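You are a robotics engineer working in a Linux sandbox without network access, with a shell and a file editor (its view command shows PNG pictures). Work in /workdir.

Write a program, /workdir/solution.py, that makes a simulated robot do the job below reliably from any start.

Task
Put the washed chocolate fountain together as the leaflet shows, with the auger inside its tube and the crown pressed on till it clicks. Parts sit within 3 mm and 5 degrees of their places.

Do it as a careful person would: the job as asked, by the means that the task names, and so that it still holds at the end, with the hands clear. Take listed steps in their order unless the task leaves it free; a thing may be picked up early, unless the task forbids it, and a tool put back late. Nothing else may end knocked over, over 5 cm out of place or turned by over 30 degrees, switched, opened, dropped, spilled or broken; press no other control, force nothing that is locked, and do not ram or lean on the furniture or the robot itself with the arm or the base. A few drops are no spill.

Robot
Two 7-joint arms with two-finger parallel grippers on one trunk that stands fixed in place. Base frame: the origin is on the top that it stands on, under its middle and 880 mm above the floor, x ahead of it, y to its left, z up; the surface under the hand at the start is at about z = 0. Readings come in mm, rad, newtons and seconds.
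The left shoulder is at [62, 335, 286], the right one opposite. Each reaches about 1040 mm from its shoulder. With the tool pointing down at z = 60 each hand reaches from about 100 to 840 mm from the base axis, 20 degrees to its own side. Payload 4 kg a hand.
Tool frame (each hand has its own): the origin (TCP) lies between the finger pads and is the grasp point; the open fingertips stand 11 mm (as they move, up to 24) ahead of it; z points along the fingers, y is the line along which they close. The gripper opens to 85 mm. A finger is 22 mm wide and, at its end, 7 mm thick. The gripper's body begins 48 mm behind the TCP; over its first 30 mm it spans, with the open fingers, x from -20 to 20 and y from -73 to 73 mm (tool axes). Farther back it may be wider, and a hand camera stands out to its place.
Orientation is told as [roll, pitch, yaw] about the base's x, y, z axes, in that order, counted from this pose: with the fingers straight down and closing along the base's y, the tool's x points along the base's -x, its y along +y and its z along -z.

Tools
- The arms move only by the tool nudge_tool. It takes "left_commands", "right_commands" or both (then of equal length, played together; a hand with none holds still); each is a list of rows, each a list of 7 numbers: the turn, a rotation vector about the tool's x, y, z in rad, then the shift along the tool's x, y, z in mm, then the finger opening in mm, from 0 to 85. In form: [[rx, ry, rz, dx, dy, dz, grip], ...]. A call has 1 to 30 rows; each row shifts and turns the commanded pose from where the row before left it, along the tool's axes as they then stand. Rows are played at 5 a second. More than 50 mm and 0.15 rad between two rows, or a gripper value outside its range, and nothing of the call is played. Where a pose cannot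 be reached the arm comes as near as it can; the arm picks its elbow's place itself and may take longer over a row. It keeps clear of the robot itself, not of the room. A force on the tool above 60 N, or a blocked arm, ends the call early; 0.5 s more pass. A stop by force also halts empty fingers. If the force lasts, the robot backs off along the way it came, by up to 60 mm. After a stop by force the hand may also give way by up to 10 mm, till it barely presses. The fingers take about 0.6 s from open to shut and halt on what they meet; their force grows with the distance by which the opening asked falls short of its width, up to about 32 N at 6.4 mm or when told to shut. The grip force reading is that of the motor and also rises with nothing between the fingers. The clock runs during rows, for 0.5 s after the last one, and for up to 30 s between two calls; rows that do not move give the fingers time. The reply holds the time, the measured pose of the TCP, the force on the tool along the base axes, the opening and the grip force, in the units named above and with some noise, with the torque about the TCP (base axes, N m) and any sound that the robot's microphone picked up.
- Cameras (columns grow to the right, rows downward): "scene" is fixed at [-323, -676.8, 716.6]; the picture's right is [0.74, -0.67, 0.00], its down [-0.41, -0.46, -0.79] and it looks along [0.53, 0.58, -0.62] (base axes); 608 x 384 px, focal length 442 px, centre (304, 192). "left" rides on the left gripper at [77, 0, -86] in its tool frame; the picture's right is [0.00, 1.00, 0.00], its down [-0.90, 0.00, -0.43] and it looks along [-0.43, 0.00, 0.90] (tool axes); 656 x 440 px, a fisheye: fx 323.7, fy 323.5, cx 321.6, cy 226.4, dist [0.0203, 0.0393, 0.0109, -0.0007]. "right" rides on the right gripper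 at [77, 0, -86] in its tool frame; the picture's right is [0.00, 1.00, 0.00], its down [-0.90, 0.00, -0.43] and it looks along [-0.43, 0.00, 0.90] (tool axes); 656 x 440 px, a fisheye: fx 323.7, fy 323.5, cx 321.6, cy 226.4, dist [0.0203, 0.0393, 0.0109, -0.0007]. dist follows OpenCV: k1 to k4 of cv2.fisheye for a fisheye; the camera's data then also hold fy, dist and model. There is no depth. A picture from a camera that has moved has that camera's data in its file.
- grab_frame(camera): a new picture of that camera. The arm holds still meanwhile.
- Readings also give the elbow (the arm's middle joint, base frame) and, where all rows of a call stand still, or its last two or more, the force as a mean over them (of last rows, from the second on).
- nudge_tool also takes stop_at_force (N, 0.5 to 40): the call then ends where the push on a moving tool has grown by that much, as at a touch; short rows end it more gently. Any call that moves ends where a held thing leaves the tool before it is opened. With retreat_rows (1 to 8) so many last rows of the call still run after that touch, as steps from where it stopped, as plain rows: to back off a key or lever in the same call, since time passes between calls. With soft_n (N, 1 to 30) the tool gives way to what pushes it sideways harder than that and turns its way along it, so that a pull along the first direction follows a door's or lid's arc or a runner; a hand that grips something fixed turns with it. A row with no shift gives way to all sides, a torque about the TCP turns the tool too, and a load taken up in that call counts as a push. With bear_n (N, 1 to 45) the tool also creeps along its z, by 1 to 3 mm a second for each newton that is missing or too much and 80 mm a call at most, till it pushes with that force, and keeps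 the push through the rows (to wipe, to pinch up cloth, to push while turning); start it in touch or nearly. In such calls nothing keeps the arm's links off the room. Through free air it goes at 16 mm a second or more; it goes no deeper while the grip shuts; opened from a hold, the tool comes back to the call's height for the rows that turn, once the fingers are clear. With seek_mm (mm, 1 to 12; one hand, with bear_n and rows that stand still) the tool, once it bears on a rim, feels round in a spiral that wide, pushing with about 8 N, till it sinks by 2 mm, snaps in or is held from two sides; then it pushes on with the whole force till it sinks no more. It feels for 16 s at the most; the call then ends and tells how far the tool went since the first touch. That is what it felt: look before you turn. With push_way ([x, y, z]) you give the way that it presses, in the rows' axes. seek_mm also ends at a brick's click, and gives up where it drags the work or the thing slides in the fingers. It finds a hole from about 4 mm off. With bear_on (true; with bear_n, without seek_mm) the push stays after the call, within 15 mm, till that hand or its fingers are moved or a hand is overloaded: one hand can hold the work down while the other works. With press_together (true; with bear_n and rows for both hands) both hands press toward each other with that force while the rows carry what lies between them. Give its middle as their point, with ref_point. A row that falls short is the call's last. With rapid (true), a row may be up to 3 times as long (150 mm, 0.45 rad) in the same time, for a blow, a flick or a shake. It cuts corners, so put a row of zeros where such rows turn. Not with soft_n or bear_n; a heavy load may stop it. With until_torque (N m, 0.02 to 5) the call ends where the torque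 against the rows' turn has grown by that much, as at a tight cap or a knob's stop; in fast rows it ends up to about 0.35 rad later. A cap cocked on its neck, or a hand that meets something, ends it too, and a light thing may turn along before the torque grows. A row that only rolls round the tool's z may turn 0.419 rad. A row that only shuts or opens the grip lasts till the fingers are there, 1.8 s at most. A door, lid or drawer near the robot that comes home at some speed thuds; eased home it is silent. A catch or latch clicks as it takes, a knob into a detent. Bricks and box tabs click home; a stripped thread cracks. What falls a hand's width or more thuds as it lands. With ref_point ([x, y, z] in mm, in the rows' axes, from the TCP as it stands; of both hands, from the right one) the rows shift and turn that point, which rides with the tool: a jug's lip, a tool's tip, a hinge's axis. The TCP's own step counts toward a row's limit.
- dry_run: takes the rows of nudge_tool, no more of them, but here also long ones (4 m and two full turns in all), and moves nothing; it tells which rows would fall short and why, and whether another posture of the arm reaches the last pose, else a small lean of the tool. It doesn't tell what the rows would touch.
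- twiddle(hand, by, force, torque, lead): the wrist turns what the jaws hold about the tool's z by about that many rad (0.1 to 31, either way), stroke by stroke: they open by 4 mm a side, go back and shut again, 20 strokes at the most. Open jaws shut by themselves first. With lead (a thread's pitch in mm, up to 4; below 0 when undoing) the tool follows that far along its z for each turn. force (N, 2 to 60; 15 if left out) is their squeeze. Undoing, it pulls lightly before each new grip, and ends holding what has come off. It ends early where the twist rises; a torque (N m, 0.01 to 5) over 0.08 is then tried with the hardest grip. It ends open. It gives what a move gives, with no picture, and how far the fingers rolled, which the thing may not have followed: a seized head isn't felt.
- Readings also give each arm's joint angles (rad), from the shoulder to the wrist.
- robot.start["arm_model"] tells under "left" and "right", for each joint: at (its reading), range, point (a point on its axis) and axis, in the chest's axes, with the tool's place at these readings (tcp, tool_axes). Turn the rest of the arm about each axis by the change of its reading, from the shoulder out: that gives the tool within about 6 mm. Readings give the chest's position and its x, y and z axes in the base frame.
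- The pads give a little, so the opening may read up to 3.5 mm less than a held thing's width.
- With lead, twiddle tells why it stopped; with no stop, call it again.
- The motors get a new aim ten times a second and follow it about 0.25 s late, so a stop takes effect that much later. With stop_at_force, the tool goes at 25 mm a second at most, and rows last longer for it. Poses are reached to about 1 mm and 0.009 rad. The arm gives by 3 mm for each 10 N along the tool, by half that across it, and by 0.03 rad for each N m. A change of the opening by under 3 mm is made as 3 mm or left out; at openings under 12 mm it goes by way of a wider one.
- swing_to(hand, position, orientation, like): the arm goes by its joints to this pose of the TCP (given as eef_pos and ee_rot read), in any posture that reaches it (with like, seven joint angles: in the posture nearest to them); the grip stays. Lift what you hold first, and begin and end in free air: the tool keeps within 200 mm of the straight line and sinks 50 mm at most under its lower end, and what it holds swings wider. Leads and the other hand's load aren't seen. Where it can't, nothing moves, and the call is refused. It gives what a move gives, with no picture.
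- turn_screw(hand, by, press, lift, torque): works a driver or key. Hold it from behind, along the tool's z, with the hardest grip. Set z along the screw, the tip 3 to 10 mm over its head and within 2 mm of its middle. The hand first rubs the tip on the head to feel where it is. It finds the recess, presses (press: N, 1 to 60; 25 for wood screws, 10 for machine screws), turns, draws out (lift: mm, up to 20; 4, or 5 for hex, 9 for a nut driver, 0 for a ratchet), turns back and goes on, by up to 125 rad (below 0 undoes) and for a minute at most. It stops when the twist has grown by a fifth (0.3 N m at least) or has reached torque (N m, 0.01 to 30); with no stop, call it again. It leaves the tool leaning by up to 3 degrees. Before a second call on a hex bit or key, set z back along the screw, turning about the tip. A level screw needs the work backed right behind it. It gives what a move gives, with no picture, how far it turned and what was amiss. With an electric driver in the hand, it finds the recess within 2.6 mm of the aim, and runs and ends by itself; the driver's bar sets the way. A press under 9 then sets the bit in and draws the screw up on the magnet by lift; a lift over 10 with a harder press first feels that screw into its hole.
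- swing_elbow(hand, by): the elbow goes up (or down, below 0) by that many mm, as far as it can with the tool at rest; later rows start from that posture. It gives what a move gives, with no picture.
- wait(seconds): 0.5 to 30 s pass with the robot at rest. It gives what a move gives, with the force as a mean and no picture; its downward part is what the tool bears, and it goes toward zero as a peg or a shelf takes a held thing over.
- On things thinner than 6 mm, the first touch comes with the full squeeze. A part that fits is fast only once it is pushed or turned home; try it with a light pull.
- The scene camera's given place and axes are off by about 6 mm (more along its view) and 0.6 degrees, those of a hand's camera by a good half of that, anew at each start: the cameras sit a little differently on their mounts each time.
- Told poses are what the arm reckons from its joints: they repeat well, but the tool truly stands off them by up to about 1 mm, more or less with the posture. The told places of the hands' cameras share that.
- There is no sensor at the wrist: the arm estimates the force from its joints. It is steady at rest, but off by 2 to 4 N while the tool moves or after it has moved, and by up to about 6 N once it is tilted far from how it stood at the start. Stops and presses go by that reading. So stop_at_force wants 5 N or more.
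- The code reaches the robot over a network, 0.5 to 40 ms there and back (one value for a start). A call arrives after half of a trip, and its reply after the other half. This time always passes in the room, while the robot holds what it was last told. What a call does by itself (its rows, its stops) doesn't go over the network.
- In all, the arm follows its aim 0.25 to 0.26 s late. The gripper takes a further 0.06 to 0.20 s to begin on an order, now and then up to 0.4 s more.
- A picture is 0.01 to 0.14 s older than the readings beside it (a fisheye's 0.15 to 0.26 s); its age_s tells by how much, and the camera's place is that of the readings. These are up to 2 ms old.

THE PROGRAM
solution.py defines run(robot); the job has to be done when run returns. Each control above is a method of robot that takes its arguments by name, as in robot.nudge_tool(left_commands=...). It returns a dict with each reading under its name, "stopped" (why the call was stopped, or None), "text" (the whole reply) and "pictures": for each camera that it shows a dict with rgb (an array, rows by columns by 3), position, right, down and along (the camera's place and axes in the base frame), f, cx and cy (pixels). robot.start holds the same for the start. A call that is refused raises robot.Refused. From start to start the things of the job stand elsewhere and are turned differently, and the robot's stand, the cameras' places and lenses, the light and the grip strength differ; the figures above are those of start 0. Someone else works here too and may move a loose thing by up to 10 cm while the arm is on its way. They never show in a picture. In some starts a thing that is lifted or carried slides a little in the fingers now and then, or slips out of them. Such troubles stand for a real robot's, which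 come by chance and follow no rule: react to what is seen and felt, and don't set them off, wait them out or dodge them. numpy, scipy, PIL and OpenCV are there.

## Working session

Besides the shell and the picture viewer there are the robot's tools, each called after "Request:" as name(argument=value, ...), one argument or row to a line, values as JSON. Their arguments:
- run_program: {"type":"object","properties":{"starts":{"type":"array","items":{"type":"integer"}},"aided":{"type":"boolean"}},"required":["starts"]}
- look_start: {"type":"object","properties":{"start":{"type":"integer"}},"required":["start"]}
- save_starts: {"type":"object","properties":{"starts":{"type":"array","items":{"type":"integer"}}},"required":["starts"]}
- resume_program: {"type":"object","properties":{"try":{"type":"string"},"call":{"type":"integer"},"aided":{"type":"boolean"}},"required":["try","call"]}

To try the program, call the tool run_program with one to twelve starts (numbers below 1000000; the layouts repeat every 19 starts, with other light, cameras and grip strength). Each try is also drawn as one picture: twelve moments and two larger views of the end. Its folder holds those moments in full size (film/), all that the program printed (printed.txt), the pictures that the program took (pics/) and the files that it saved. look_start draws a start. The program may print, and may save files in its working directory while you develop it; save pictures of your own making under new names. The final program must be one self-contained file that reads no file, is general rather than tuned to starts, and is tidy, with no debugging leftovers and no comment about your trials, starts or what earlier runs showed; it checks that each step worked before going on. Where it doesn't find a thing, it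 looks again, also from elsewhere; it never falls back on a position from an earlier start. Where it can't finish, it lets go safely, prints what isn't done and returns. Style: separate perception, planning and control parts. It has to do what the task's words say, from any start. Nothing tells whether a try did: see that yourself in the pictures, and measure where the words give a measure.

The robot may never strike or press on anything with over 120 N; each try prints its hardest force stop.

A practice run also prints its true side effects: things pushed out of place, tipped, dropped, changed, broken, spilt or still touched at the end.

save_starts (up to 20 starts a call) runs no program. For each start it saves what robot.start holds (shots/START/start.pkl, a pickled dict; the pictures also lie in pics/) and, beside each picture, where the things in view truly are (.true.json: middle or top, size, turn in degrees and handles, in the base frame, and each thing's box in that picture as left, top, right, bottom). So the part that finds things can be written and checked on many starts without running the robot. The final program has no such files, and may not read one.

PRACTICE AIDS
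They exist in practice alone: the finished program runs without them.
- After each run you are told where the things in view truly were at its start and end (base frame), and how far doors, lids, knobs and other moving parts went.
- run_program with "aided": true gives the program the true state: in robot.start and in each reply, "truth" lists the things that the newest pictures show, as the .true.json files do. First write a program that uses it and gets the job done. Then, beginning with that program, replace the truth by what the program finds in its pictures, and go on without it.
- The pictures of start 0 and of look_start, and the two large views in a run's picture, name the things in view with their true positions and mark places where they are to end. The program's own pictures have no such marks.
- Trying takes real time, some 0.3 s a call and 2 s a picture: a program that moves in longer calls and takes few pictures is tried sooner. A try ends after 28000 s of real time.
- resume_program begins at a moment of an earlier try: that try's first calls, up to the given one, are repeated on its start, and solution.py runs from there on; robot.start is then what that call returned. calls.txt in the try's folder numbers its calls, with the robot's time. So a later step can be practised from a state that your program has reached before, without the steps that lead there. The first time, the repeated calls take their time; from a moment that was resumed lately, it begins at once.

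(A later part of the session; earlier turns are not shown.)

Request:
run_program(
  starts=[0,10,12,4],
  aided=true,
)

```text
start 0: the program ran to its end; ended at 457 s after 296 calls; force stops 0; side effects: none; picture: runs/012_start0/film.png
truly, at the start (base frame, mm): fountain motor base middle [290.0, 26.0, 40.0], turned -8.0 degrees; fountain bowl middle [300.0, -199.0, 16.0], turned -119.0 degrees; fountain auger middle [324.0, -397.0, 76.0], turned -84.0 degrees; fountain tube middle [202.0, -474.0, 16.0], turned -66.0 degrees; spacer collar middle [264.0, 431.0, 18.0], turned -95.0 degrees; large fountain tier middle [397.0, 379.0, 23.0], turned -90.0 degrees; middle fountain tier middle [397.0, 191.0, 23.0], turned 177.0 degrees; small fountain tier middle [249.0, 311.0, 23.0], turned 143.0 degrees; fountain crown middle [289.0, 200.0, 20.0], turned -90.0 degrees; fountain peg board middle [368.0, -392.0, 14.0], turned -84.0 degrees; beaker middle [450.0, -560.0, 55.0], turned -90.0 degrees; small shallow steel pan middle [560.0, -400.0, 33.0], turned -90.0 degrees; fountain tier board middle [355.0, 305.0, 4.0], turned -90.0 degrees; spray bottle middle [620.0, -560.0, 135.0], turned 110.0 degrees; highball glass middle [480.0, -690.0, 73.0], turned -90.0 degrees; chocolate fountain leaflet middle [580.0, 300.0, 133.0], turned -90.0 degrees
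truly, at the end (base frame, mm): fountain motor base middle [290.0, 26.0, 40.0], turned -8.0 degrees; fountain bowl middle [291.0, 26.0, 71.0], turned -59.0 degrees; fountain auger middle [290.0, 26.0, 127.0], turned 25.0 degrees; fountain tube middle [292.0, 26.0, 130.0], turned 1.0 degrees; large fountain tier middle [291.0, 26.0, 114.0], turned -120.0 degrees; middle fountain tier middle [292.0, 26.0, 144.0], turned 132.0 degrees; small fountain tier middle [292.0, 26.0, 174.0], turned 67.0 degrees; fountain crown middle [292.0, 26.0, 203.0], turned -118.0 degrees; hardness meter middle [247.0, -673.0, 9.0], turned -93.0 degrees; hardness meter power button middle [243.0, -754.0, 22.0], slid to -0.0 (shut 0.0, open 4.0); probe thermometer middle [327.0, -673.0, 9.0], turned -86.0 degrees; probe thermometer power button middle [332.0, -754.0, 22.0], slid to -0.0 (shut 0.0, open 4.0); beaker middle [450.0, -560.0, 55.0], turned -90.0 degrees; highball glass middle [480.0, -690.0, 73.0], turned -90.0 degrees; fountain peg board middle [369.0, -392.0, 14.0], turned -84.0 degrees; spray bottle trigger middle [633.0, -594.0, 225.0], turned to -0.0 degrees (shut 0.0, open 20.0)
truly, parts that move: hardness meter power button slides from 0 (shut) to 4 (open) mm: -0 at the start, -0 to -0 on the way, -0 at the end; probe thermometer power button slides from 0 (shut) to 4 (open) mm: -0 at the start, -0 to -0 on the way, -0 at the end; spray bottle trigger turns from 0 (shut) to 20 (open) degrees: -0 at the start, -0 to -0 on the way, -0 at the end; spoon drawer slides from 0 (shut) to 368 (open) mm: 0 at the start, 0 to 0 on the way, 0 at the end; fork drawer slides from 0 (shut) to 368 (open) mm: 0 at the start, 0 to 0 on the way, 0 at the end

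start 10: the program ran to its end; ended at 108 s after 48 calls; force stops 0; side effects: none; picture: runs/012_start10/film.png
truly, at the start (base frame, mm): fountain motor base middle [282.0, 34.0, 40.0], turned -97.0 degrees; fountain bowl middle [321.0, -179.0, 16.0], turned 102.0 degrees; fountain auger middle [326.0, -449.0, 76.0], turned -80.0 degrees; fountain tube middle [394.0, -338.0, 71.0], turned -16.0 degrees; spacer collar middle [242.0, 436.0, 17.0], turned 27.0 degrees; large fountain tier middle [380.0, 371.0, 23.0], turned -87.0 degrees; middle fountain tier middle [402.0, 212.0, 23.0], turned -87.0 degrees; small fountain tier middle [277.0, 289.0, 23.0], turned -87.0 degrees; fountain crown middle [278.0, 163.0, 20.0], turned -114.0 degrees; fountain peg board middle [371.0, -441.0, 14.0], turned -80.0 degrees; beaker middle [450.0, -560.0, 55.0], turned -90.0 degrees; small shallow steel pan middle [560.0, -400.0, 33.0], turned -90.0 degrees; spray bottle middle [620.0, -560.0, 135.0], turned 110.0 degrees; highball glass middle [480.0, -690.0, 73.0], turned -90.0 degrees; probe thermometer middle [327.0, -673.0, 9.0], turned -86.0 degrees; hardness meter middle [247.0, -673.0, 9.0], turned -93.0 degrees
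truly, at the end (base frame, mm): fountain motor base middle [282.0, 34.0, 40.0], turned -97.0 degrees; fountain bowl middle [228.0, -169.0, 16.0], turned 102.0 degrees; fountain auger middle [326.0, -449.0, 76.0], turned -80.0 degrees; fountain tube middle [394.0, -338.0, 71.0], turned -16.0 degrees; spacer collar middle [242.0, 436.0, 17.0], turned 27.0 degrees; large fountain tier middle [380.0, 371.0, 23.0], turned -87.0 degrees; middle fountain tier middle [402.0, 212.0, 23.0], turned -87.0 degrees; small fountain tier middle [277.0, 289.0, 23.0], turned -87.0 degrees; fountain crown middle [278.0, 163.0, 20.0], turned -114.0 degrees; fountain peg board middle [371.0, -441.0, 14.0], turned -80.0 degrees; hardness meter middle [247.0, -673.0, 9.0], turned -93.0 degrees; coffee cup middle [518.0, -47.0, 33.0], turned -148.0 degrees; soup bowl middle [575.0, -195.0, 28.0], turned 64.0 degrees; hardness meter power button middle [243.0, -754.0, 22.0], slid to -0.0 (shut 0.0, open 4.0); probe thermometer middle [327.0, -673.0, 9.0], turned -86.0 degrees; probe thermometer power button middle [332.0, -754.0, 22.0], slid to -0.0 (shut 0.0, open 4.0)
truly, parts that move: hardness meter power button slides from 0 (shut) to 4 (open) mm: -0 at the start, -0 to -0 on the way, -0 at the end; probe thermometer power button slides from 0 (shut) to 4 (open) mm: -0 at the start, -0 to -0 on the way, -0 at the end; spray bottle trigger turns from 0 (shut) to 20 (open) degrees: -0 at the start, -0 to -0 on the way, -0 at the end; spoon drawer slides from 0 (shut) to 368 (open) mm: 0 at the start, 0 to 0 on the way, 0 at the end
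CRASH <run_path>.Trouble: the bowl is not where it was

start 12: the program ran to its end; ended at 499 s after 320 calls; force stops 0; side effects: none; picture: runs/012_start12/film.png
truly, at the start (base frame, mm): fountain motor base middle [285.0, 17.0, 40.0], turned 97.0 degrees; fountain bowl middle [267.0, -180.0, 16.0], turned 77.0 degrees; fountain auger middle [273.0, -385.0, 76.0], turned -83.0 degrees; fountain tube middle [250.0, -229.0, 39.0], turned 18.0 degrees; spacer collar middle [258.0, 418.0, 18.0], turned -94.0 degrees; large fountain tier middle [388.0, 394.0, 23.0], turned -7.0 degrees; middle fountain tier middle [373.0, 214.0, 23.0], turned -94.0 degrees; small fountain tier middle [260.0, 307.0, 23.0], turned -94.0 degrees; fountain crown middle [261.0, 181.0, 20.0], turned 10.0 degrees; beaker middle [450.0, -560.0, 55.0], turned -90.0 degrees; fountain peg board middle [318.0, -380.0, 14.0], turned -83.0 degrees; small shallow steel pan middle [560.0, -400.0, 33.0], turned -90.0 degrees; spray bottle middle [620.0, -560.0, 135.0], turned 110.0 degrees; highball glass middle [480.0, -690.0, 73.0], turned -90.0 degrees; chocolate fountain leaflet middle [580.0, 287.0, 133.0], turned -89.0 degrees; probe thermometer middle [327.0, -673.0, 9.0], turned -86.0 degrees
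truly, at the end (base frame, mm): fountain motor base middle [285.0, 17.0, 40.0], turned 97.0 degrees; fountain bowl middle [285.0, 16.0, 71.0], turned 180.0 degrees; fountain auger middle [285.0, 17.0, 127.0], turned 1.0 degrees; fountain tube middle [286.0, 16.0, 130.0], turned -16.0 degrees; large fountain tier middle [286.0, 16.0, 114.0], turned -41.0 degrees; middle fountain tier middle [285.0, 16.0, 144.0], turned -162.0 degrees; small fountain tier middle [286.0, 16.0, 174.0], turned -165.0 degrees; fountain crown middle [285.0, 16.0, 202.0], turned -37.0 degrees; hardness meter middle [247.0, -673.0, 9.0], turned -93.0 degrees; hardness meter power button middle [243.0, -754.0, 22.0], slid to -0.0 (shut 0.0, open 4.0); probe thermometer middle [327.0, -673.0, 9.0], turned -86.0 degrees; probe thermometer power button middle [332.0, -754.0, 22.0], slid to -0.0 (shut 0.0, open 4.0); beaker middle [450.0, -560.0, 55.0], turned -90.0 degrees; highball glass middle [480.0, -690.0, 73.0], turned -90.0 degrees; fountain peg board middle [318.0, -380.0, 14.0], turned -83.0 degrees; wiping cloth middle [281.0, -921.0, 1.0], its own corners [[216.0, -806.0, 1.0], [212.0, -1026.0, 2.0], [224.0, -1032.0, 3.0], [220.0, -812.0, 3.0]], 53% lying open
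truly, parts that move: hardness meter power button slides from 0 (shut) to 4 (open) mm: -0 at the start, -0 to -0 on the way, -0 at the end; probe thermometer power button slides from 0 (shut) to 4 (open) mm: -0 at the start, -0 to -0 on the way, -0 at the end; spray bottle trigger turns from 0 (shut) to 20 (open) degrees: -0 at the start, -0 to -0 on the way, -0 at the end; fork drawer slides from 0 (shut) to 368 (open) mm: 0 at the start, 0 to 0 on the way, 0 at the end; spoon drawer slides from 0 (shut) to 368 (open) mm: 0 at the start, 0 to 0 on the way, 0 at the end

start 4: the program ran to its end; ended at 454 s after 295 calls; force stops 0; side effects: none; picture: runs/012_start4/film.png
truly, at the start (base frame, mm): fountain motor base middle [294.0, 76.0, 40.0], turned 170.0 degrees; fountain bowl middle [205.0, -153.0, 16.0], turned 40.0 degrees; fountain auger middle [247.0, -350.0, 76.0], turned -107.0 degrees; fountain tube middle [276.0, -518.0, 16.0], turned 161.0 degrees; spacer collar middle [228.0, 490.0, 17.0], turned -107.0 degrees; large fountain tier middle [337.0, 415.0, 23.0], turned -90.0 degrees; middle fountain tier middle [329.0, 293.0, 23.0], turned -4.0 degrees; small fountain tier middle [180.0, 343.0, 22.0], turned -124.0 degrees; fountain crown middle [193.0, 226.0, 20.0], turned -164.0 degrees; beaker middle [400.0, -510.0, 55.0], turned -90.0 degrees; highball glass middle [430.0, -640.0, 73.0], turned -90.0 degrees; probe thermometer middle [284.0, -624.0, 9.0], turned -94.0 degrees; probe thermometer power button middle [278.0, -705.0, 22.0], slid to -0.0 (shut 0.0, open 4.0); hardness meter middle [202.0, -625.0, 9.0], turned -89.0 degrees; fountain tier board middle [295.0, 340.0, 4.0], turned -90.0 degrees; hardness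 meter power button middle [203.0, -707.0, 22.0], slid to -0.0 (shut 0.0, open 4.0)
truly, at the end (base frame, mm): fountain motor base middle [294.0, 76.0, 40.0], turned 170.0 degrees; fountain bowl middle [294.0, 76.0, 71.0], turned 91.0 degrees; fountain auger middle [294.0, 77.0, 127.0], turned -12.0 degrees; fountain tube middle [295.0, 76.0, 130.0], turned 164.0 degrees; large fountain tier middle [294.0, 76.0, 114.0], turned -138.0 degrees; middle fountain tier middle [295.0, 76.0, 144.0], turned -55.0 degrees; small fountain tier middle [295.0, 76.0, 174.0], turned 128.0 degrees; fountain crown middle [295.0, 76.0, 203.0], turned 125.0 degrees; hardness meter power button middle [203.0, -707.0, 22.0], slid to -0.0 (shut 0.0, open 4.0); hardness meter middle [202.0, -625.0, 9.0], turned -89.0 degrees; probe thermometer power button middle [276.0, -705.0, 22.0], slid to -0.0 (shut 0.0, open 4.0); probe thermometer middle [284.0, -624.0, 9.0], turned -96.0 degrees; highball glass middle [430.0, -640.0, 73.0], turned -90.0 degrees; beaker middle [400.0, -510.0, 55.0], turned -90.0 degrees; spray bottle trigger middle [583.0, -544.0, 225.0], turned to -0.0 degrees (shut 0.0, open 20.0); fountain peg board middle [290.0, -363.0, 14.0], turned -107.0 degrees
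truly, parts that move: probe thermometer power button slides from 0 (shut) to 4 (open) mm: -0 at the start, -0 to -0 on the way, -0 at the end; hardness meter power button slides from 0 (shut) to 4 (open) mm: -0 at the start, -0 to -0 on the way, -0 at the end; spray bottle trigger turns from 0 (shut) to 20 (open) degrees: -0 at the start, -0 to -0 on the way, -0 at the end; spoon drawer slides from 0 (shut) to 368 (open) mm: 0 at the start, 0 to 0 on the way, 0 at the end; fork drawer slides from 0 (shut) to 368 (open) mm: 0 at the start, 0 to 0 on the way, 0 at the end
```

```bash
cd /workdir; ls; wc -l src/*.py dev/*.py; cat build.sh; ls runs | tail -20
```

```text
build.sh
dev
lib.py
mont.py
pics
runs
shots
solution.py
src
start0
truth.py
v
    87 src/00_head.py
   135 src/10_shapes.py
    36 src/11_kit.py
   191 src/20_camera.py
   180 src/30_find.py
   266 src/40_kin.py
    35 src/45_plan.py
   170 src/46_transfer.py
    28 src/50_scene.py
   161 src/60_hand.py
    56 src/62_arms.py
   116 src/64_scout.py
   163 src/70_job.py
    72 dev/base.py
    22 dev/cam.py
    14 dev/crop.py
    14 dev/d8.py
    55 dev/dbg.py
    20 dev/dims.py
    13 dev/e1.py
    26 dev/e2.py
    34 dev/e3.py
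    18 dev/e4.py
    24 dev/e5.py
    26 dev/e6.py
    17 dev/e7.py
     4 dev/ed.py
    55 dev/joint.py
    40 dev/kin0.py
    43 dev/scan.py
    16 dev/tbeak.py
    25 dev/tdet.py
    16 dev/tdet2.py
    28 dev/tplan.py
    42 dev/util.py
  2248 total
#!/bin/sh
# lib.py: all with notes; solution.py: debug build, or with "final" the clean one
cd /workdir; cat src/*.py > lib.py
if [ "$1" = final ]; then grep -v '#dbg$' lib.py > solution.py; else cat lib.py dev/dbg.py $1 > solution.py; fi
printf '\ndef note(*a): pass\n' >> lib.py
010_start0
010_start1
010_start10
010_start13
010_start14
010_start16
010_start2
010_start3
010_start4
010_start6
010_start8
010_start9
011_start0
011_start10
011_start4
011_start9
012_start0
012_start10
012_start12
012_start4
```

```bash
cd /workdir; cat src/00_head.py src/10_shapes.py src/11_kit.py
```

```text
"""Put a chocolate fountain together with two arms.

The leaflet's order: bowl on the motor base, auger on the drive pin, tube over the auger, then
spacer collar, large, middle and small tier over the tube, and the crown pressed on its top.

Every part is a body of revolution.  Its pose is found by fitting its outline to the edges in the
hand cameras' pictures.  All lengths are in mm, angles in rad, places in the robot's base frame.
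"""
import itertools
import time
from dataclasses import dataclass, field, replace

import cv2
import numpy as np
from scipy.sparse.csgraph import dijkstra
from scipy.spatial.transform import Rotation

# ======================================================================================
# Geometry
# ======================================================================================

UP = np.array([0.0, 0.0, 1.0])
TOOL_DOWN = np.diag([-1.0, 1.0, -1.0])      # the tool's axes at roll = pitch = yaw = 0


def norm(v):
    return np.sqrt(np.sum(np.square(v), axis=-1))


def unit(v):
    return v / np.maximum(norm(v), 1e-9)[..., None]


def angle_between(a, b):
    return np.arccos(np.clip(np.sum(a * b, axis=-1), -1.0, 1.0))


def turn(vector):
    """Rotation matrices for rotation vectors of any batch shape."""
    vector = np.asarray(vector, float)
    return Rotation.from_rotvec(vector.reshape(-1, 3)).as_matrix().reshape(vector.shape + (3,))


def turn_vector(matrix):
    """Rotation vectors for rotation matrices of any batch shape."""
    return Rotation.from_matrix(matrix.reshape(-1, 3, 3)).as_rotvec().reshape(matrix.shape[:-1])


def transposed(matrix):
    return np.swapaxes(matrix, -1, -2)


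def apply(matrix, vector):
    return (matrix @ vector[..., None])[..., 0]


def basis(axis):
    """A frame (columns) whose z is the given axis."""
    x, y, z = map(float, axis)
    sign = 1.0 if z >= 0 else -1.0
    a = -1 / (sign + z)
    return np.array([[1 + sign * x * x * a, x * y * a, x],
                     [sign * x * y * a, sign + y * y * a, y],
                     [-sign * x, -y, z]])


def shortest_turn(a, b):
    """The least rotation that takes direction a to direction b."""
    return turn(unit(np.cross(a, b)) * angle_between(a, b)[..., None])


def heading(azimuth):
    azimuth = np.asarray(azimuth, float)
    return np.stack([np.cos(azimuth), np.sin(azimuth), np.zeros_like(azimuth)], axis=-1)


def tool_axes(toward, up, lean):
    """Tool frame that points against `up`, leant by `lean` to `toward`, the camera's side."""
    c, s = np.cos(lean)[..., None], np.sin(lean)[..., None]
    x, z = toward * c + up * s, toward * s - up * c
    return np.stack([x, np.cross(z, x), z], axis=-1)


def fingertip(opening):
    """How far the fingertips stand ahead of the TCP; the fingers swing on 57 mm links."""
    return np.sqrt(57.15 ** 2 - (np.asarray(opening) / 2 - 5.3) ** 2) - 33.0


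# ======================================================================================
# The parts
# ======================================================================================

UNSEEN, ROUND, SHARP = 0, 1, 2      # how a corner of a section shows in a picture


class Shape:
    """A body of revolution, given by its section: (radius, height, look), counter-clockwise."""

    CELL, BORDER = 0.25, 12.0

    def __init__(self, name, section, **traits):
        self.name, self.reversible, self.blind_leans, self.sketches = name, False, (), {}
        self.__dict__.update(traits)
        table = np.array(section, float)
        self.corners, self.looks = table[:, :2], table[:, 2].astype(int)
        self.sides = np.roll(self.corners, -1, axis=0) - self.corners
        self.normals = unit(self.sides[:, ::-1] * [1, -1])
        self.radius, self.height = self.corners.max(axis=0)
        size = np.ceil([(self.height + 2 * self.BORDER) / self.CELL,
                        (self.radius + self.BORDER) / self.CELL]).astype(int)
        solid = np.zeros(size, np.uint8)
        outline = np.round((self.corners + [0, self.BORDER]) / self.CELL).astype(np.int32)
        cv2.fillPoly(solid, [outline], 1)
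        self.field = self.CELL * (cv2.distanceTransform(1 - solid, cv2.DIST_L2, 5)
                                  - cv2.distanceTransform(solid, cv2.DIST_L2, 5))

    def distance(self, r, z):
        """Signed distance from the body, at radius r and height z of its own frame."""
        inner_r = np.minimum(r, self.radius + self.BORDER - 1)
        inner_z = np.clip(z, 1 - self.BORDER, self.height + self.BORDER - 1)
        near = self.field[((inner_z + self.BORDER) / self.CELL + 0.5).astype(int),
                          (inner_r / self.CELL + 0.5).astype(int)]
        beyond = np.hypot(np.maximum(r - self.radius, 0), np.maximum(np.maximum(-z, z - self.height), 0))
        return np.where((r == inner_r) & (z == inner_z), near,
                        np.maximum(beyond, np.hypot(near, np.hypot(r - inner_r, z - inner_z))))

    def hides(self, points, eye):
        """Whether the body lies between each point and the eye (all in its own frame)."""
        way = unit(eye - points)
        travelled = np.full(len(points), 0.8)
        hidden = np.zeros(len(points), bool)
        for _ in range(36):
            p = points + way * travelled[:, None]
            gap = self.distance(np.hypot(p[:, 0], p[:, 1]), p[:, 2])
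            hidden |= gap < -0.55
            travelled += np.maximum(gap, 0.7 + 0.03 * travelled)
        return hidden

    def edges(self, eye, spacing):
        """Points and tangents of the edges that the eye sees, and the corner that each is of."""
        eye_r, eye_azimuth = np.hypot(eye[0], eye[1]), np.arctan2(eye[1], eye[0])
        points, tangents, labels = [], [], []
        for i in np.flatnonzero(self.looks):
            r, z = self.corners[i]
            azimuth = np.linspace(0, 2 * np.pi, int(np.clip(6.3 * r / spacing, 12, 110)), endpoint=False)
            out = eye_r * np.cos(azimuth - eye_azimuth) - r
            before, after = (n[0] * out + n[1] * (eye[2] - z) > 0 for n in self.normals[[i - 1, i]])
            azimuth = azimuth[before | after if self.looks[i] == SHARP else before != after]
            points.append(r * heading(azimuth) + z * UP)
            tangents.append(heading(azimuth + np.pi / 2))
            labels.append(np.full(len(azimuth), i))
        for i in np.flatnonzero((self.normals[:, 0] > 0.5) & (norm(self.sides) > 5)):
            (r, z), (n_r, n_z) = self.corners[i], self.normals[i]
            cosine = (r - n_z * (eye[2] - z) / n_r) / max(eye_r, 1e-6)
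            if abs(cosine) >= 1:
                continue
            seen_length = norm(self.sides[i]) * eye_r / norm(eye - z * UP)
            count = max(1, int(seen_length / spacing))
            line = self.corners[i] + ((np.arange(count) + 0.5) / count)[:, None] * self.sides[i]
            for out in heading(eye_azimuth + np.arccos(cosine) * np.array([1, -1])):
                points.append(line[:, :1] * out + line[:, 1:] * UP)
                tangents.append(np.tile(unit(self.sides[i, 0] * out + self.sides[i, 1] * UP), (count, 1)))
                labels.append(np.full(count, len(self.corners) + i))
        points, tangents, labels = map(np.concatenate, (points, tangents, labels))
        seen = ~self.hides(points, eye)
        return points[seen], tangents[seen], labels[seen]

    def sketch(self, eye):
        """Some 40 edge points and tangents for about this eye, kept for use in a search."""
        offset = eye - self.height / 2 * UP
        key = round(float(angle_between(unit(offset), UP)) / 0.1), round(4 * np.log(norm(offset)))
        if key not in self.sketches:
            like = np.exp(key[1] / 4) * np.array([np.sin(0.1 * key[0]), 0, np.cos(0.1 * key[0])])
            points, tangents, _ = self.edges(like + self.height / 2 * UP, 2.0)
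            self.sketches[key] = np.array([points, tangents])[:, np.linspace(0, len(points) - 1, 44).astype(int)]
        c, s = unit(eye[:2] + 1e-6)
        return self.sketches[key] @ np.array([[c, s, 0], [-s, c, 0], [0, 0, 1]])


@dataclass
class Body:
    """A part at a pose: the middle of its foot and its axis."""
    shape: Shape
    foot: np.ndarray
    axis: np.ndarray = field(default_factory=UP.copy)
    score: float = 0.0

    def at(self, height):
        return self.foot + self.axis * height

    @property
    def middle(self):
        return self.at(self.shape.height / 2)

    @property
    def top(self):
        return self.at(self.shape.height)

    @property
    def tilt(self):
        return float(angle_between(self.axis, UP))

    def local(self, points):
        return (points - self.foot) @ basis(self.axis)

    def distance(self, points):
        offset = points - self.foot
        z = offset @ self.axis
        return self.shape.distance(np.sqrt(np.maximum(np.sum(offset * offset, axis=-1) - z * z, 0)), z)

    def moved(self, rotation, shift):
        return replace(self, foot=rotation @ self.foot + shift, axis=rotation @ self.axis)

    def shifted(self, shift):
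        return replace(self, foot=self.foot + shift)

    def flipped(self):
        return replace(self, foot=self.top, axis=-self.axis)

    def in_tool(self, tcp, tool):
        return self.moved(tool.T, -tcp @ tool)



def tier(name, seat, dome):
    """A tier: a dome, given from its rim inward, under the hub that it is gripped by."""
    hub = [(21.2, 18.5, SHARP), (21, 29.8, SHARP), (17.3, 29.5, SHARP)]
    return Shape(name, [(17.3, 0, UNSEEN), *dome, *hub], seat=seat, guide=TUBE, entry=201, width=42,
                 depths=(9.5,), lean=0.6)


# seat: height of the part's foot in the fountain.  guide: the part whose axis it is lined up with.
# entry: height at which it meets the fountain.  width, depths: across what, and how far down from
# its top, the fingers take it.  lean: the best angle between the hand and its axis.
BASE = Shape("motor base", [(0, 0, UNSEEN), (70, 0, UNSEEN), (70, 1.5, ROUND), (64.2, 49, ROUND), (62.4, 52, ROUND),
                            (58.8, 55, ROUND), (8.8, 55, SHARP), (8.8, 59.3, SHARP), (3.9, 60, UNSEEN),
                            (3.9, 79, SHARP), (0, 80, UNSEEN)], seat=0)
BOWL = Shape("bowl", [(9, 0, UNSEEN), (52, 0, UNSEEN), (78.5, 18, UNSEEN), (83.8, 31, UNSEEN), (82, 32.3, SHARP),
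                      (76.3, 20.2, SHARP), (51.2, 4, SHARP), (21.1, 4, SHARP), (21.1, 23.4, SHARP),
                      (17.3, 23.4, SHARP), (17.3, 4, UNSEEN), (9, 4, SHARP)],
             seat=55, guide=BASE, entry=80, width=42, depths=(25,), lean=0.2)
AUGER = Shape("auger", [(0, 0, UNSEEN), (11.7, 0, SHARP), (11.7, 20, UNSEEN), (11.9, 22, UNSEEN), (11.9, 114, UNSEEN),
                        (7.1, 117, UNSEEN), (7.1, 135, SHARP), (0, 135, UNSEEN)],
              seat=60, guide=BOWL, entry=80, width=14, depths=(15,), lean=0.1, blind_leans=(0.6,))
TUBE = Shape("tube", [(13.2, 0, SHARP), (16.3, 0, SHARP), (16.3, 142, SHARP), (13.2, 142, SHARP)],
             seat=59, guide=BOWL, entry=195, width=32, depths=(36, 64), lean=0.3, reversible=True)
COLLAR = Shape("spacer collar", [(17.2, 0.5, SHARP), (21.2, 0, SHARP), (21, 19.6, SHARP), (17.5, 19.6, SHARP)],
               seat=79, guide=TUBE, entry=201, width=42, depths=(11,), lean=0.95, reversible=True)
LARGE = tier("large tier", 99, [(60, 0, UNSEEN), (60, 1, SHARP), (55.6, 8.8, SHARP), (40, 17, ROUND)])
MIDDLE = tier("middle tier", 129, [(48, 0, UNSEEN), (47.9, 1, SHARP), (45, 8.5, SHARP), (35.7, 16, ROUND)])
SMALL = tier("small tier", 159, [(35.6, 0, UNSEEN), (35.5, 1, SHARP), (34.3, 8, ROUND), (29.4, 16, SHARP)])
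CROWN = Shape("crown", [(17, 0, UNSEEN), (21.1, 0, SHARP), (20.5, 12, UNSEEN), (25, 20, UNSEEN), (25, 22.4, SHARP),
                        (23, 22.7, SHARP), (13, 13.2, SHARP), (13, 12, UNSEEN), (17, 12, UNSEEN)],
              seat=189, guide=TUBE, entry=201, width=50, depths=(16,), lean=0.2)
BEAKER = Shape("beaker", [(0, 0, UNSEEN), (39, 0, SHARP), (45, 110, SHARP), (43, 110, UNSEEN), (37, 3, UNSEEN),
                          (0, 3, UNSEEN)])
SNAG = Shape("something", [(0, 0, UNSEEN), (5, 0, UNSEEN), (5, 10, UNSEEN), (0, 10, UNSEEN)])
ORDER = (BOWL, AUGER, TUBE, COLLAR, LARGE, MIDDLE, SMALL, CROWN)
```

```bash
cd /workdir; cat src/70_job.py src/64_scout.py
```

```text
SEARCH_STEPS = [np.zeros(3)] * 2 + [radius * heading(2.4 * k) for k, radius in enumerate(np.linspace(0.8, 2.6, 14))]


class Job:
    """Puts the fountain together, part by part."""

    def __init__(self, robot):
        self.scene = Scene()
        self.arms = Arms(robot, self.scene)
        self.scout = Scout(self.arms, self.scene)

    def plan(self, body, site):
        """The hand that takes a part best, and its ways to do it."""
        plans = []
        for hand in sorted(self.arms.hands, key=lambda h: -h.sign * body.middle[1]):
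            if not plans or plans[0][0] > 1.8:
                ways = plan_pick(self.arms.cleared_room(hand, body.shape), hand.q, body, site)
                if ways:
                    plans.append((ways[0][0] + 0.6 * (hand.sign * body.middle[1] < 0), hand, ways))
        if not plans:
            raise NoWay(f"neither hand can take the {body.shape.name}")
        return min(plans, key=lambda plan: plan[0])[1:]

    def pick(self, shape, hand, ways):
        """Take a loose part and lift it; gives the hand."""
        room = self.arms.use(hand, shape)
        hand.set_grip(shape.width + SPARE_OPENING)
        cost, _, grasp = ways[hand.travel(room, [way[1] for way in ways])]
        note('PICK', shape.name, hand.side, 'cost', cost, 'lean', grasp.lean, 'depth', grasp.depth, 'toward', grasp.toward)  #dbg
        shots = []
        for back in grasp.stand_offs:
            hand.move(grasp.pose(back), length=30.0)
            shots.append(hand.shoot())
            seen = refine(grasp.body, shots, self.scene.others(shape))
            note('seen', seen, seen.middle - grasp.body.middle)  #dbg
            if seen.score < 0.28 or norm(seen.middle - grasp.body.middle) > 12:
                raise Trouble(f"the {shape.name} is not where it was")
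            grasp.body = self.scene.loose[shape] = seen
        hand.move(grasp.pose(back - 3))
        tcp, tool = grasp.pose()
        if hand.feel(tcp - hand.tcp, 5.0) and norm(hand.tcp - tcp) > 5:
            self.scene.crockery += [Body(SNAG, tip - 8 * UP) for tip in hand.fingertips]
            raise Trouble(f"the fingers met something on their way to the {shape.name}")
        note('at grip', (hand.tcp - tcp) @ tool)  #dbg
        if norm(hand.tcp - tcp) > 1.0:
            hand.move((tcp, tool))
        hand.set_grip(0)
        note('gripped', hand.opening, hand.force, (hand.tcp - tcp) @ tool)  #dbg
        if abs(hand.opening - shape.width) > 4:
            raise Trouble(f"the fingers did not close on the {shape.name}")
        held = self.scene.loose.pop(shape).in_tool(hand.tcp, hand.tool)
        hand.load = Body(shape, held.foot * [1, 0, 1], unit(held.axis * [1, 0, 1]))
        hand.rise(room.travel_height)
        return hand

    def carry(self, hand):
        """Bring a held part over the fountain, looking at the fountain on the way."""
        shape = hand.load.shape
        shot = self.scout.see_load(hand)
        room, site = self.arms.use(hand), self.scene.site(shape)
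        for aside in side_steps(shot, hand.load, site.above(room), self.scene.in_stack(shape.guide))[:40]:
            goals, costs = plan_placing(room, hand.q, hand.load, site, aside)
            if len(goals):
                break
        note('CARRY aside', aside, costs[:1])  #dbg
        hand.travel(room, goals)
        if not self.scout.see_stack([self.scout.see_load(hand)], shape.guide):
            raise Trouble("the fountain is not where it was")
        hand.move(carrying_pose(hand.load, self.scene.site(shape).above(room), hand.tool), length=25.0)

    def lower(self, hand, site):
        """Lower a held part onto its site, feeling round for the way in where it catches."""
        shape, height = hand.load.shape, site.entry
        hand.move(carrying_pose(hand.load, site.at(height + 12), hand.tool), length=25.0)
        for count, step in enumerate(SEARCH_STEPS):
            if count % 4 == 0 or count == 1:
                self.scout.see_load(hand)
                hand.ease_down(*carrying_pose(hand.load, site.at(height + 3) + step, hand.tool))
            else:
                hand.shift(step - SEARCH_STEPS[count - 1])
            lowest = lowest_reach(hand.load, site)
            end = lowest - 4 * (lowest < site.foot[2] + 1)
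            for level, length in ((max(height - 6, end), 2.0), (end + 9, 5.0), (end, 2.0)):
                left = hand.carried.foot[2] - level
                if left > 1 and hand.feel(-left * UP, length):
                    break
            height = hand.carried.foot[2]
            note('LOWERED', shape.name, 'step', step, 'foot', hand.carried.foot - site.foot, 'lowest', lowest - site.foot[2])  #dbg
            if height < lowest + 2.5 or shape is CROWN and height < site.entry - 3:
                return
            hand.shift(4 * UP)
        raise Trouble(f"the {shape.name} did not go onto its place")

    def stand_up(self, shape):
        """Stand a loose part on a bare place of the counter."""
        body = self.scene.loose[shape]
        near_to = np.array([280.0, np.clip(body.middle[1], -280, 280), 0.0])
        spots = free_spots(self.arms.look(near_to, Scout.FAR), self.scene.bodies, near_to)
        note('spots', *spots)  #dbg
        for spot in spots[:5]:
            site = Site(spot, 12.0, [])
            try:
                plan = self.plan(body, site)
                break
            except NoWay:
                continue
        else:
            raise NoWay(f"there is no place to stand the {shape.name}")
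        hand = self.pick(shape, *plan)
        self.scout.see_load(hand)
        room = self.arms.use(hand)
        hand.travel(room, plan_placing(room, hand.q, hand.load, site)[0])
        self.scout.see_load(hand)
        hand.move(carrying_pose(hand.load, site.at(30), hand.tool), length=25.0)
        hand.ease_down(*carrying_pose(hand.load, site.at(site.entry), hand.tool))
        hand.feel(-(site.entry + 6) * UP, 2.0)
        self.scene.loose[shape] = Body(shape, hand.carried.foot)
        self.let_go(hand, site)

    def let_go(self, hand, site):
        shape, hand.load = hand.load.shape, None
        hand.set_grip(shape.width + SPARE_OPENING)
        hand.rise(max(self.scene.floor(shape) + 18, site.entry + 18, site.foot[2] + shape.height + 25))

    def fit_part(self, shape):
        for other in list(self.scene.loose.values()):
            if other.tilt > 1 and (other.shape is shape or self.scene.loose[shape].distance(other.at(np.linspace(0, other.shape.height, 20)[:, None])).min() < other.shape.radius + 4):
                self.stand_up(other.shape)
        hand = self.pick(shape, *self.plan(self.scene.loose[shape], self.scene.site(shape)))
        self.carry(hand)
        site = self.scene.site(shape)
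        self.lower(hand, site)
        if shape is CROWN:
            for force in (10, 20, 30):
                hand.play([[0.0] * 6 + [hand.grip]] * 5, bear_n=force, push_way=(-UP @ hand.tool).tolist())
                note('bear', force, hand.carried.foot - site.foot, hand.force, hand.reply['text'][-300:])  #dbg
        self.let_go(hand, site)
        body = Body(shape, site.foot)
        shot = hand.shoot()
        seen, = fit([body], [near(body, 2, 4, 0.03)], [shot], COARSE, self.scene.stack)
        note('PLACED', seen, seen.foot - body.foot)  #dbg
        self.scene.stack.append(body)


def run(robot):
    job = Job(robot)
    job.arms.draw_back()
    job.scout.survey()
    for shape in ORDER:
        for attempt in range(3):
            try:
                job.fit_part(shape)
                break
            except Trouble as trouble:
                note('TROUBLE', trouble)  #dbg
                if any(hand.load for hand in job.arms.hands) or attempt == 2:
                    raise
                for hand in job.arms.hands:
                    hand.rise(Room.ABOVE_ALL + 18)
    for hand in job.arms.hands:
        job.arms.park(hand)


class Scout:
    """Moves the cameras about to find things, and keeps the scene up to date."""

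    FAR, CLOSE = 400.0, 290.0

    def __init__(self, arms, scene):
        self.arms, self.scene = arms, scene

    def sweep(self, hand, turned=0.0):
        """Shots that cover a hand's half of the counter."""
        shots = [self.arms.look((300, y * hand.sign, 0), self.FAR, (azimuth + turned) * hand.sign, hand=hand)
                 for y, azimuth in ((520, 0.4), (340, 0.0), (130, -0.3))]
        return list(filter(None, shots))

    def calibrate(self, hand, base, shots):
        """Look at the motor base from two sides, and learn from it how the hand's camera sits."""
        shots += self.arms.looks(base.middle, self.CLOSE, hand.sign * np.array([-1.7, 0.4]), hand=hand)
        return fit([base], [resting_prior(base)], shots, (7, 6, 5) + COARSE, calibrate=True)[0]

    def find_base(self):
        """Sweep the counter with both hands and find the motor base; gives the shots."""
        shots = []
        for turned, (first, second) in ((0.0, self.arms.hands), (0.9, self.arms.hands[::-1])):
            shots += self.sweep(first, turned)
            for guess in guesses(attitudes(BASE, False)[:1], [Overhead(shot) for shot in shots], COUNTER, 2):
                base = self.calibrate(first, guess, shots)
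                note('base', guess.score, base)  #dbg
                if base.score > LIKELY:
                    shots += self.sweep(second, turned)
                    self.scene.stack = [self.calibrate(second, base, shots)]
                    return shots
                for hand in self.arms.hands:
                    hand.mount.error = np.zeros(6)
        raise Trouble("the motor base was not found")

    def survey(self):
        """Find everything, and learn how the cameras sit."""
        shots = self.find_base()
        overheads = [Overhead(shot) for shot in shots]
        for shape in (BOWL, LARGE, MIDDLE, SMALL, CROWN, COLLAR):
            self.choose(shape, find(shape, shots, overheads, self.scene.bodies))
        bodies = self.scene.bodies
        priors = [resting_prior(body) if levelled(body) else near(body, 10, 4, 0.15) for body in bodies]
        base, *loose = fit(bodies, priors, shots, (2.5, 2) + FINE, calibrate=True)
        self.scene.stack, self.scene.loose = [base], {body.shape: body for body in loose}
        note('calibrated', base, *loose, *[hand.mount.error * [1, 1, 1, 57, 57, 57] for hand in self.arms.hands])  #dbg
        overheads = [Overhead(shot) for shot in shots]
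        self.scene.crockery = find_beaker(shots, overheads, self.scene.bodies)
        note('beaker', *self.scene.crockery)  #dbg
        for shape in (TUBE, AUGER):
            self.choose(shape, find(shape, shots, overheads, self.scene.bodies))

    def choose(self, shape, candidates):
        """Take one of these for the part, after a closer look if in doubt; gives whether it did."""
        note('candidates', *candidates[:3])  #dbg
        rivals = [body for body in candidates[:3] if body.score > max(0.2, 0.68 * candidates[0].score)]
        if rivals and rivals[0].score > (SURE if rivals[1:] else LIKELY + 0.05):
            self.scene.loose[shape] = rivals[0]
            return True
        found = []
        for body in rivals:
            if all(other.score < SURE and norm(other.middle - body.middle) > 40 for other in found):
                shots = self.arms.looks(body.middle, self.CLOSE, (-0.8, 0.8), 0.3)
                found += find(shape, shots, [Overhead(shot) for shot in shots], self.scene.others(shape),
                              around(body.middle, 80))[:1]
                note('  closer', *found)  #dbg
        found = [body for body in found if body.score > LIKELY]
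        if found:
            self.scene.loose[shape] = max(found, key=lambda b: b.score)
        return bool(found)

    def search(self, shape, last_seen=None):
        """Find a loose part anew: first near where it was last seen, then all over the counter."""
        self.scene.loose.pop(shape, None)

        def among(shots, area):
            overheads = [Overhead(shot) for shot in shots]
            return self.choose(shape, find(shape, shots, overheads, self.scene.others(shape), area))

        if last_seen is not None:
            spot = last_seen * [1, 1, 0]
            if among(self.arms.looks(spot, self.FAR, (-0.7, 0.7)), around(spot, 200)):
                return
        side = 0 if last_seen is None else last_seen[1]
        for turned, hand in itertools.product((0.9, -0.9), sorted(self.arms.hands, key=lambda h: -h.sign * side)):
            if among(self.sweep(hand, turned), COUNTER):
                return
        raise Trouble(f"the {shape.name} was not found")

    def see_load(self, hand):
        """Take a shot and learn from it how the hand holds its part; gives the shot."""
        shot, carried = hand.shoot(), hand.carried
        seen, = fit([carried], [held_prior(carried, hand.tcp, hand.tool)], [shot])
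        note('load', seen, 'change', (seen.foot - carried.foot) @ hand.tool, np.degrees((seen.axis - carried.axis) @ hand.tool))  #dbg
        if seen.score > 0.25:
            hand.load = seen.in_tool(hand.tcp, hand.tool)
        shot.carried = [hand.carried]
        return shot

    def see_stack(self, shots, guide):
        """Learn from shots just where the fountain and its guiding part stand; False if elsewhere."""
        stack = self.scene.stack
        marker = stack[:2][-1]
        seen, = fit([marker], [near(marker, 10, 0.7, 0.003)], shots, (6, 5) + COARSE, self.scene.others(marker.shape))
        note('marker', seen, seen.foot - marker.foot)  #dbg
        if seen.score < 0.25:
            return False
        stack[:] = [body.shifted((seen.foot - marker.foot) * [1, 1, 0]) for body in stack]
        index = [body.shape for body in stack].index(guide)
        seen, = fit([stack[index]], [near(stack[index], 2, 0.7, 0.008)], shots, COARSE[2:], self.scene.others(guide))
        note('guide', seen, seen.top - stack[index].top)  #dbg
        if seen.score > 0.25:
            stack[index] = Body(guide, np.r_[seen.top[:2], guide.seat])
        return True
```

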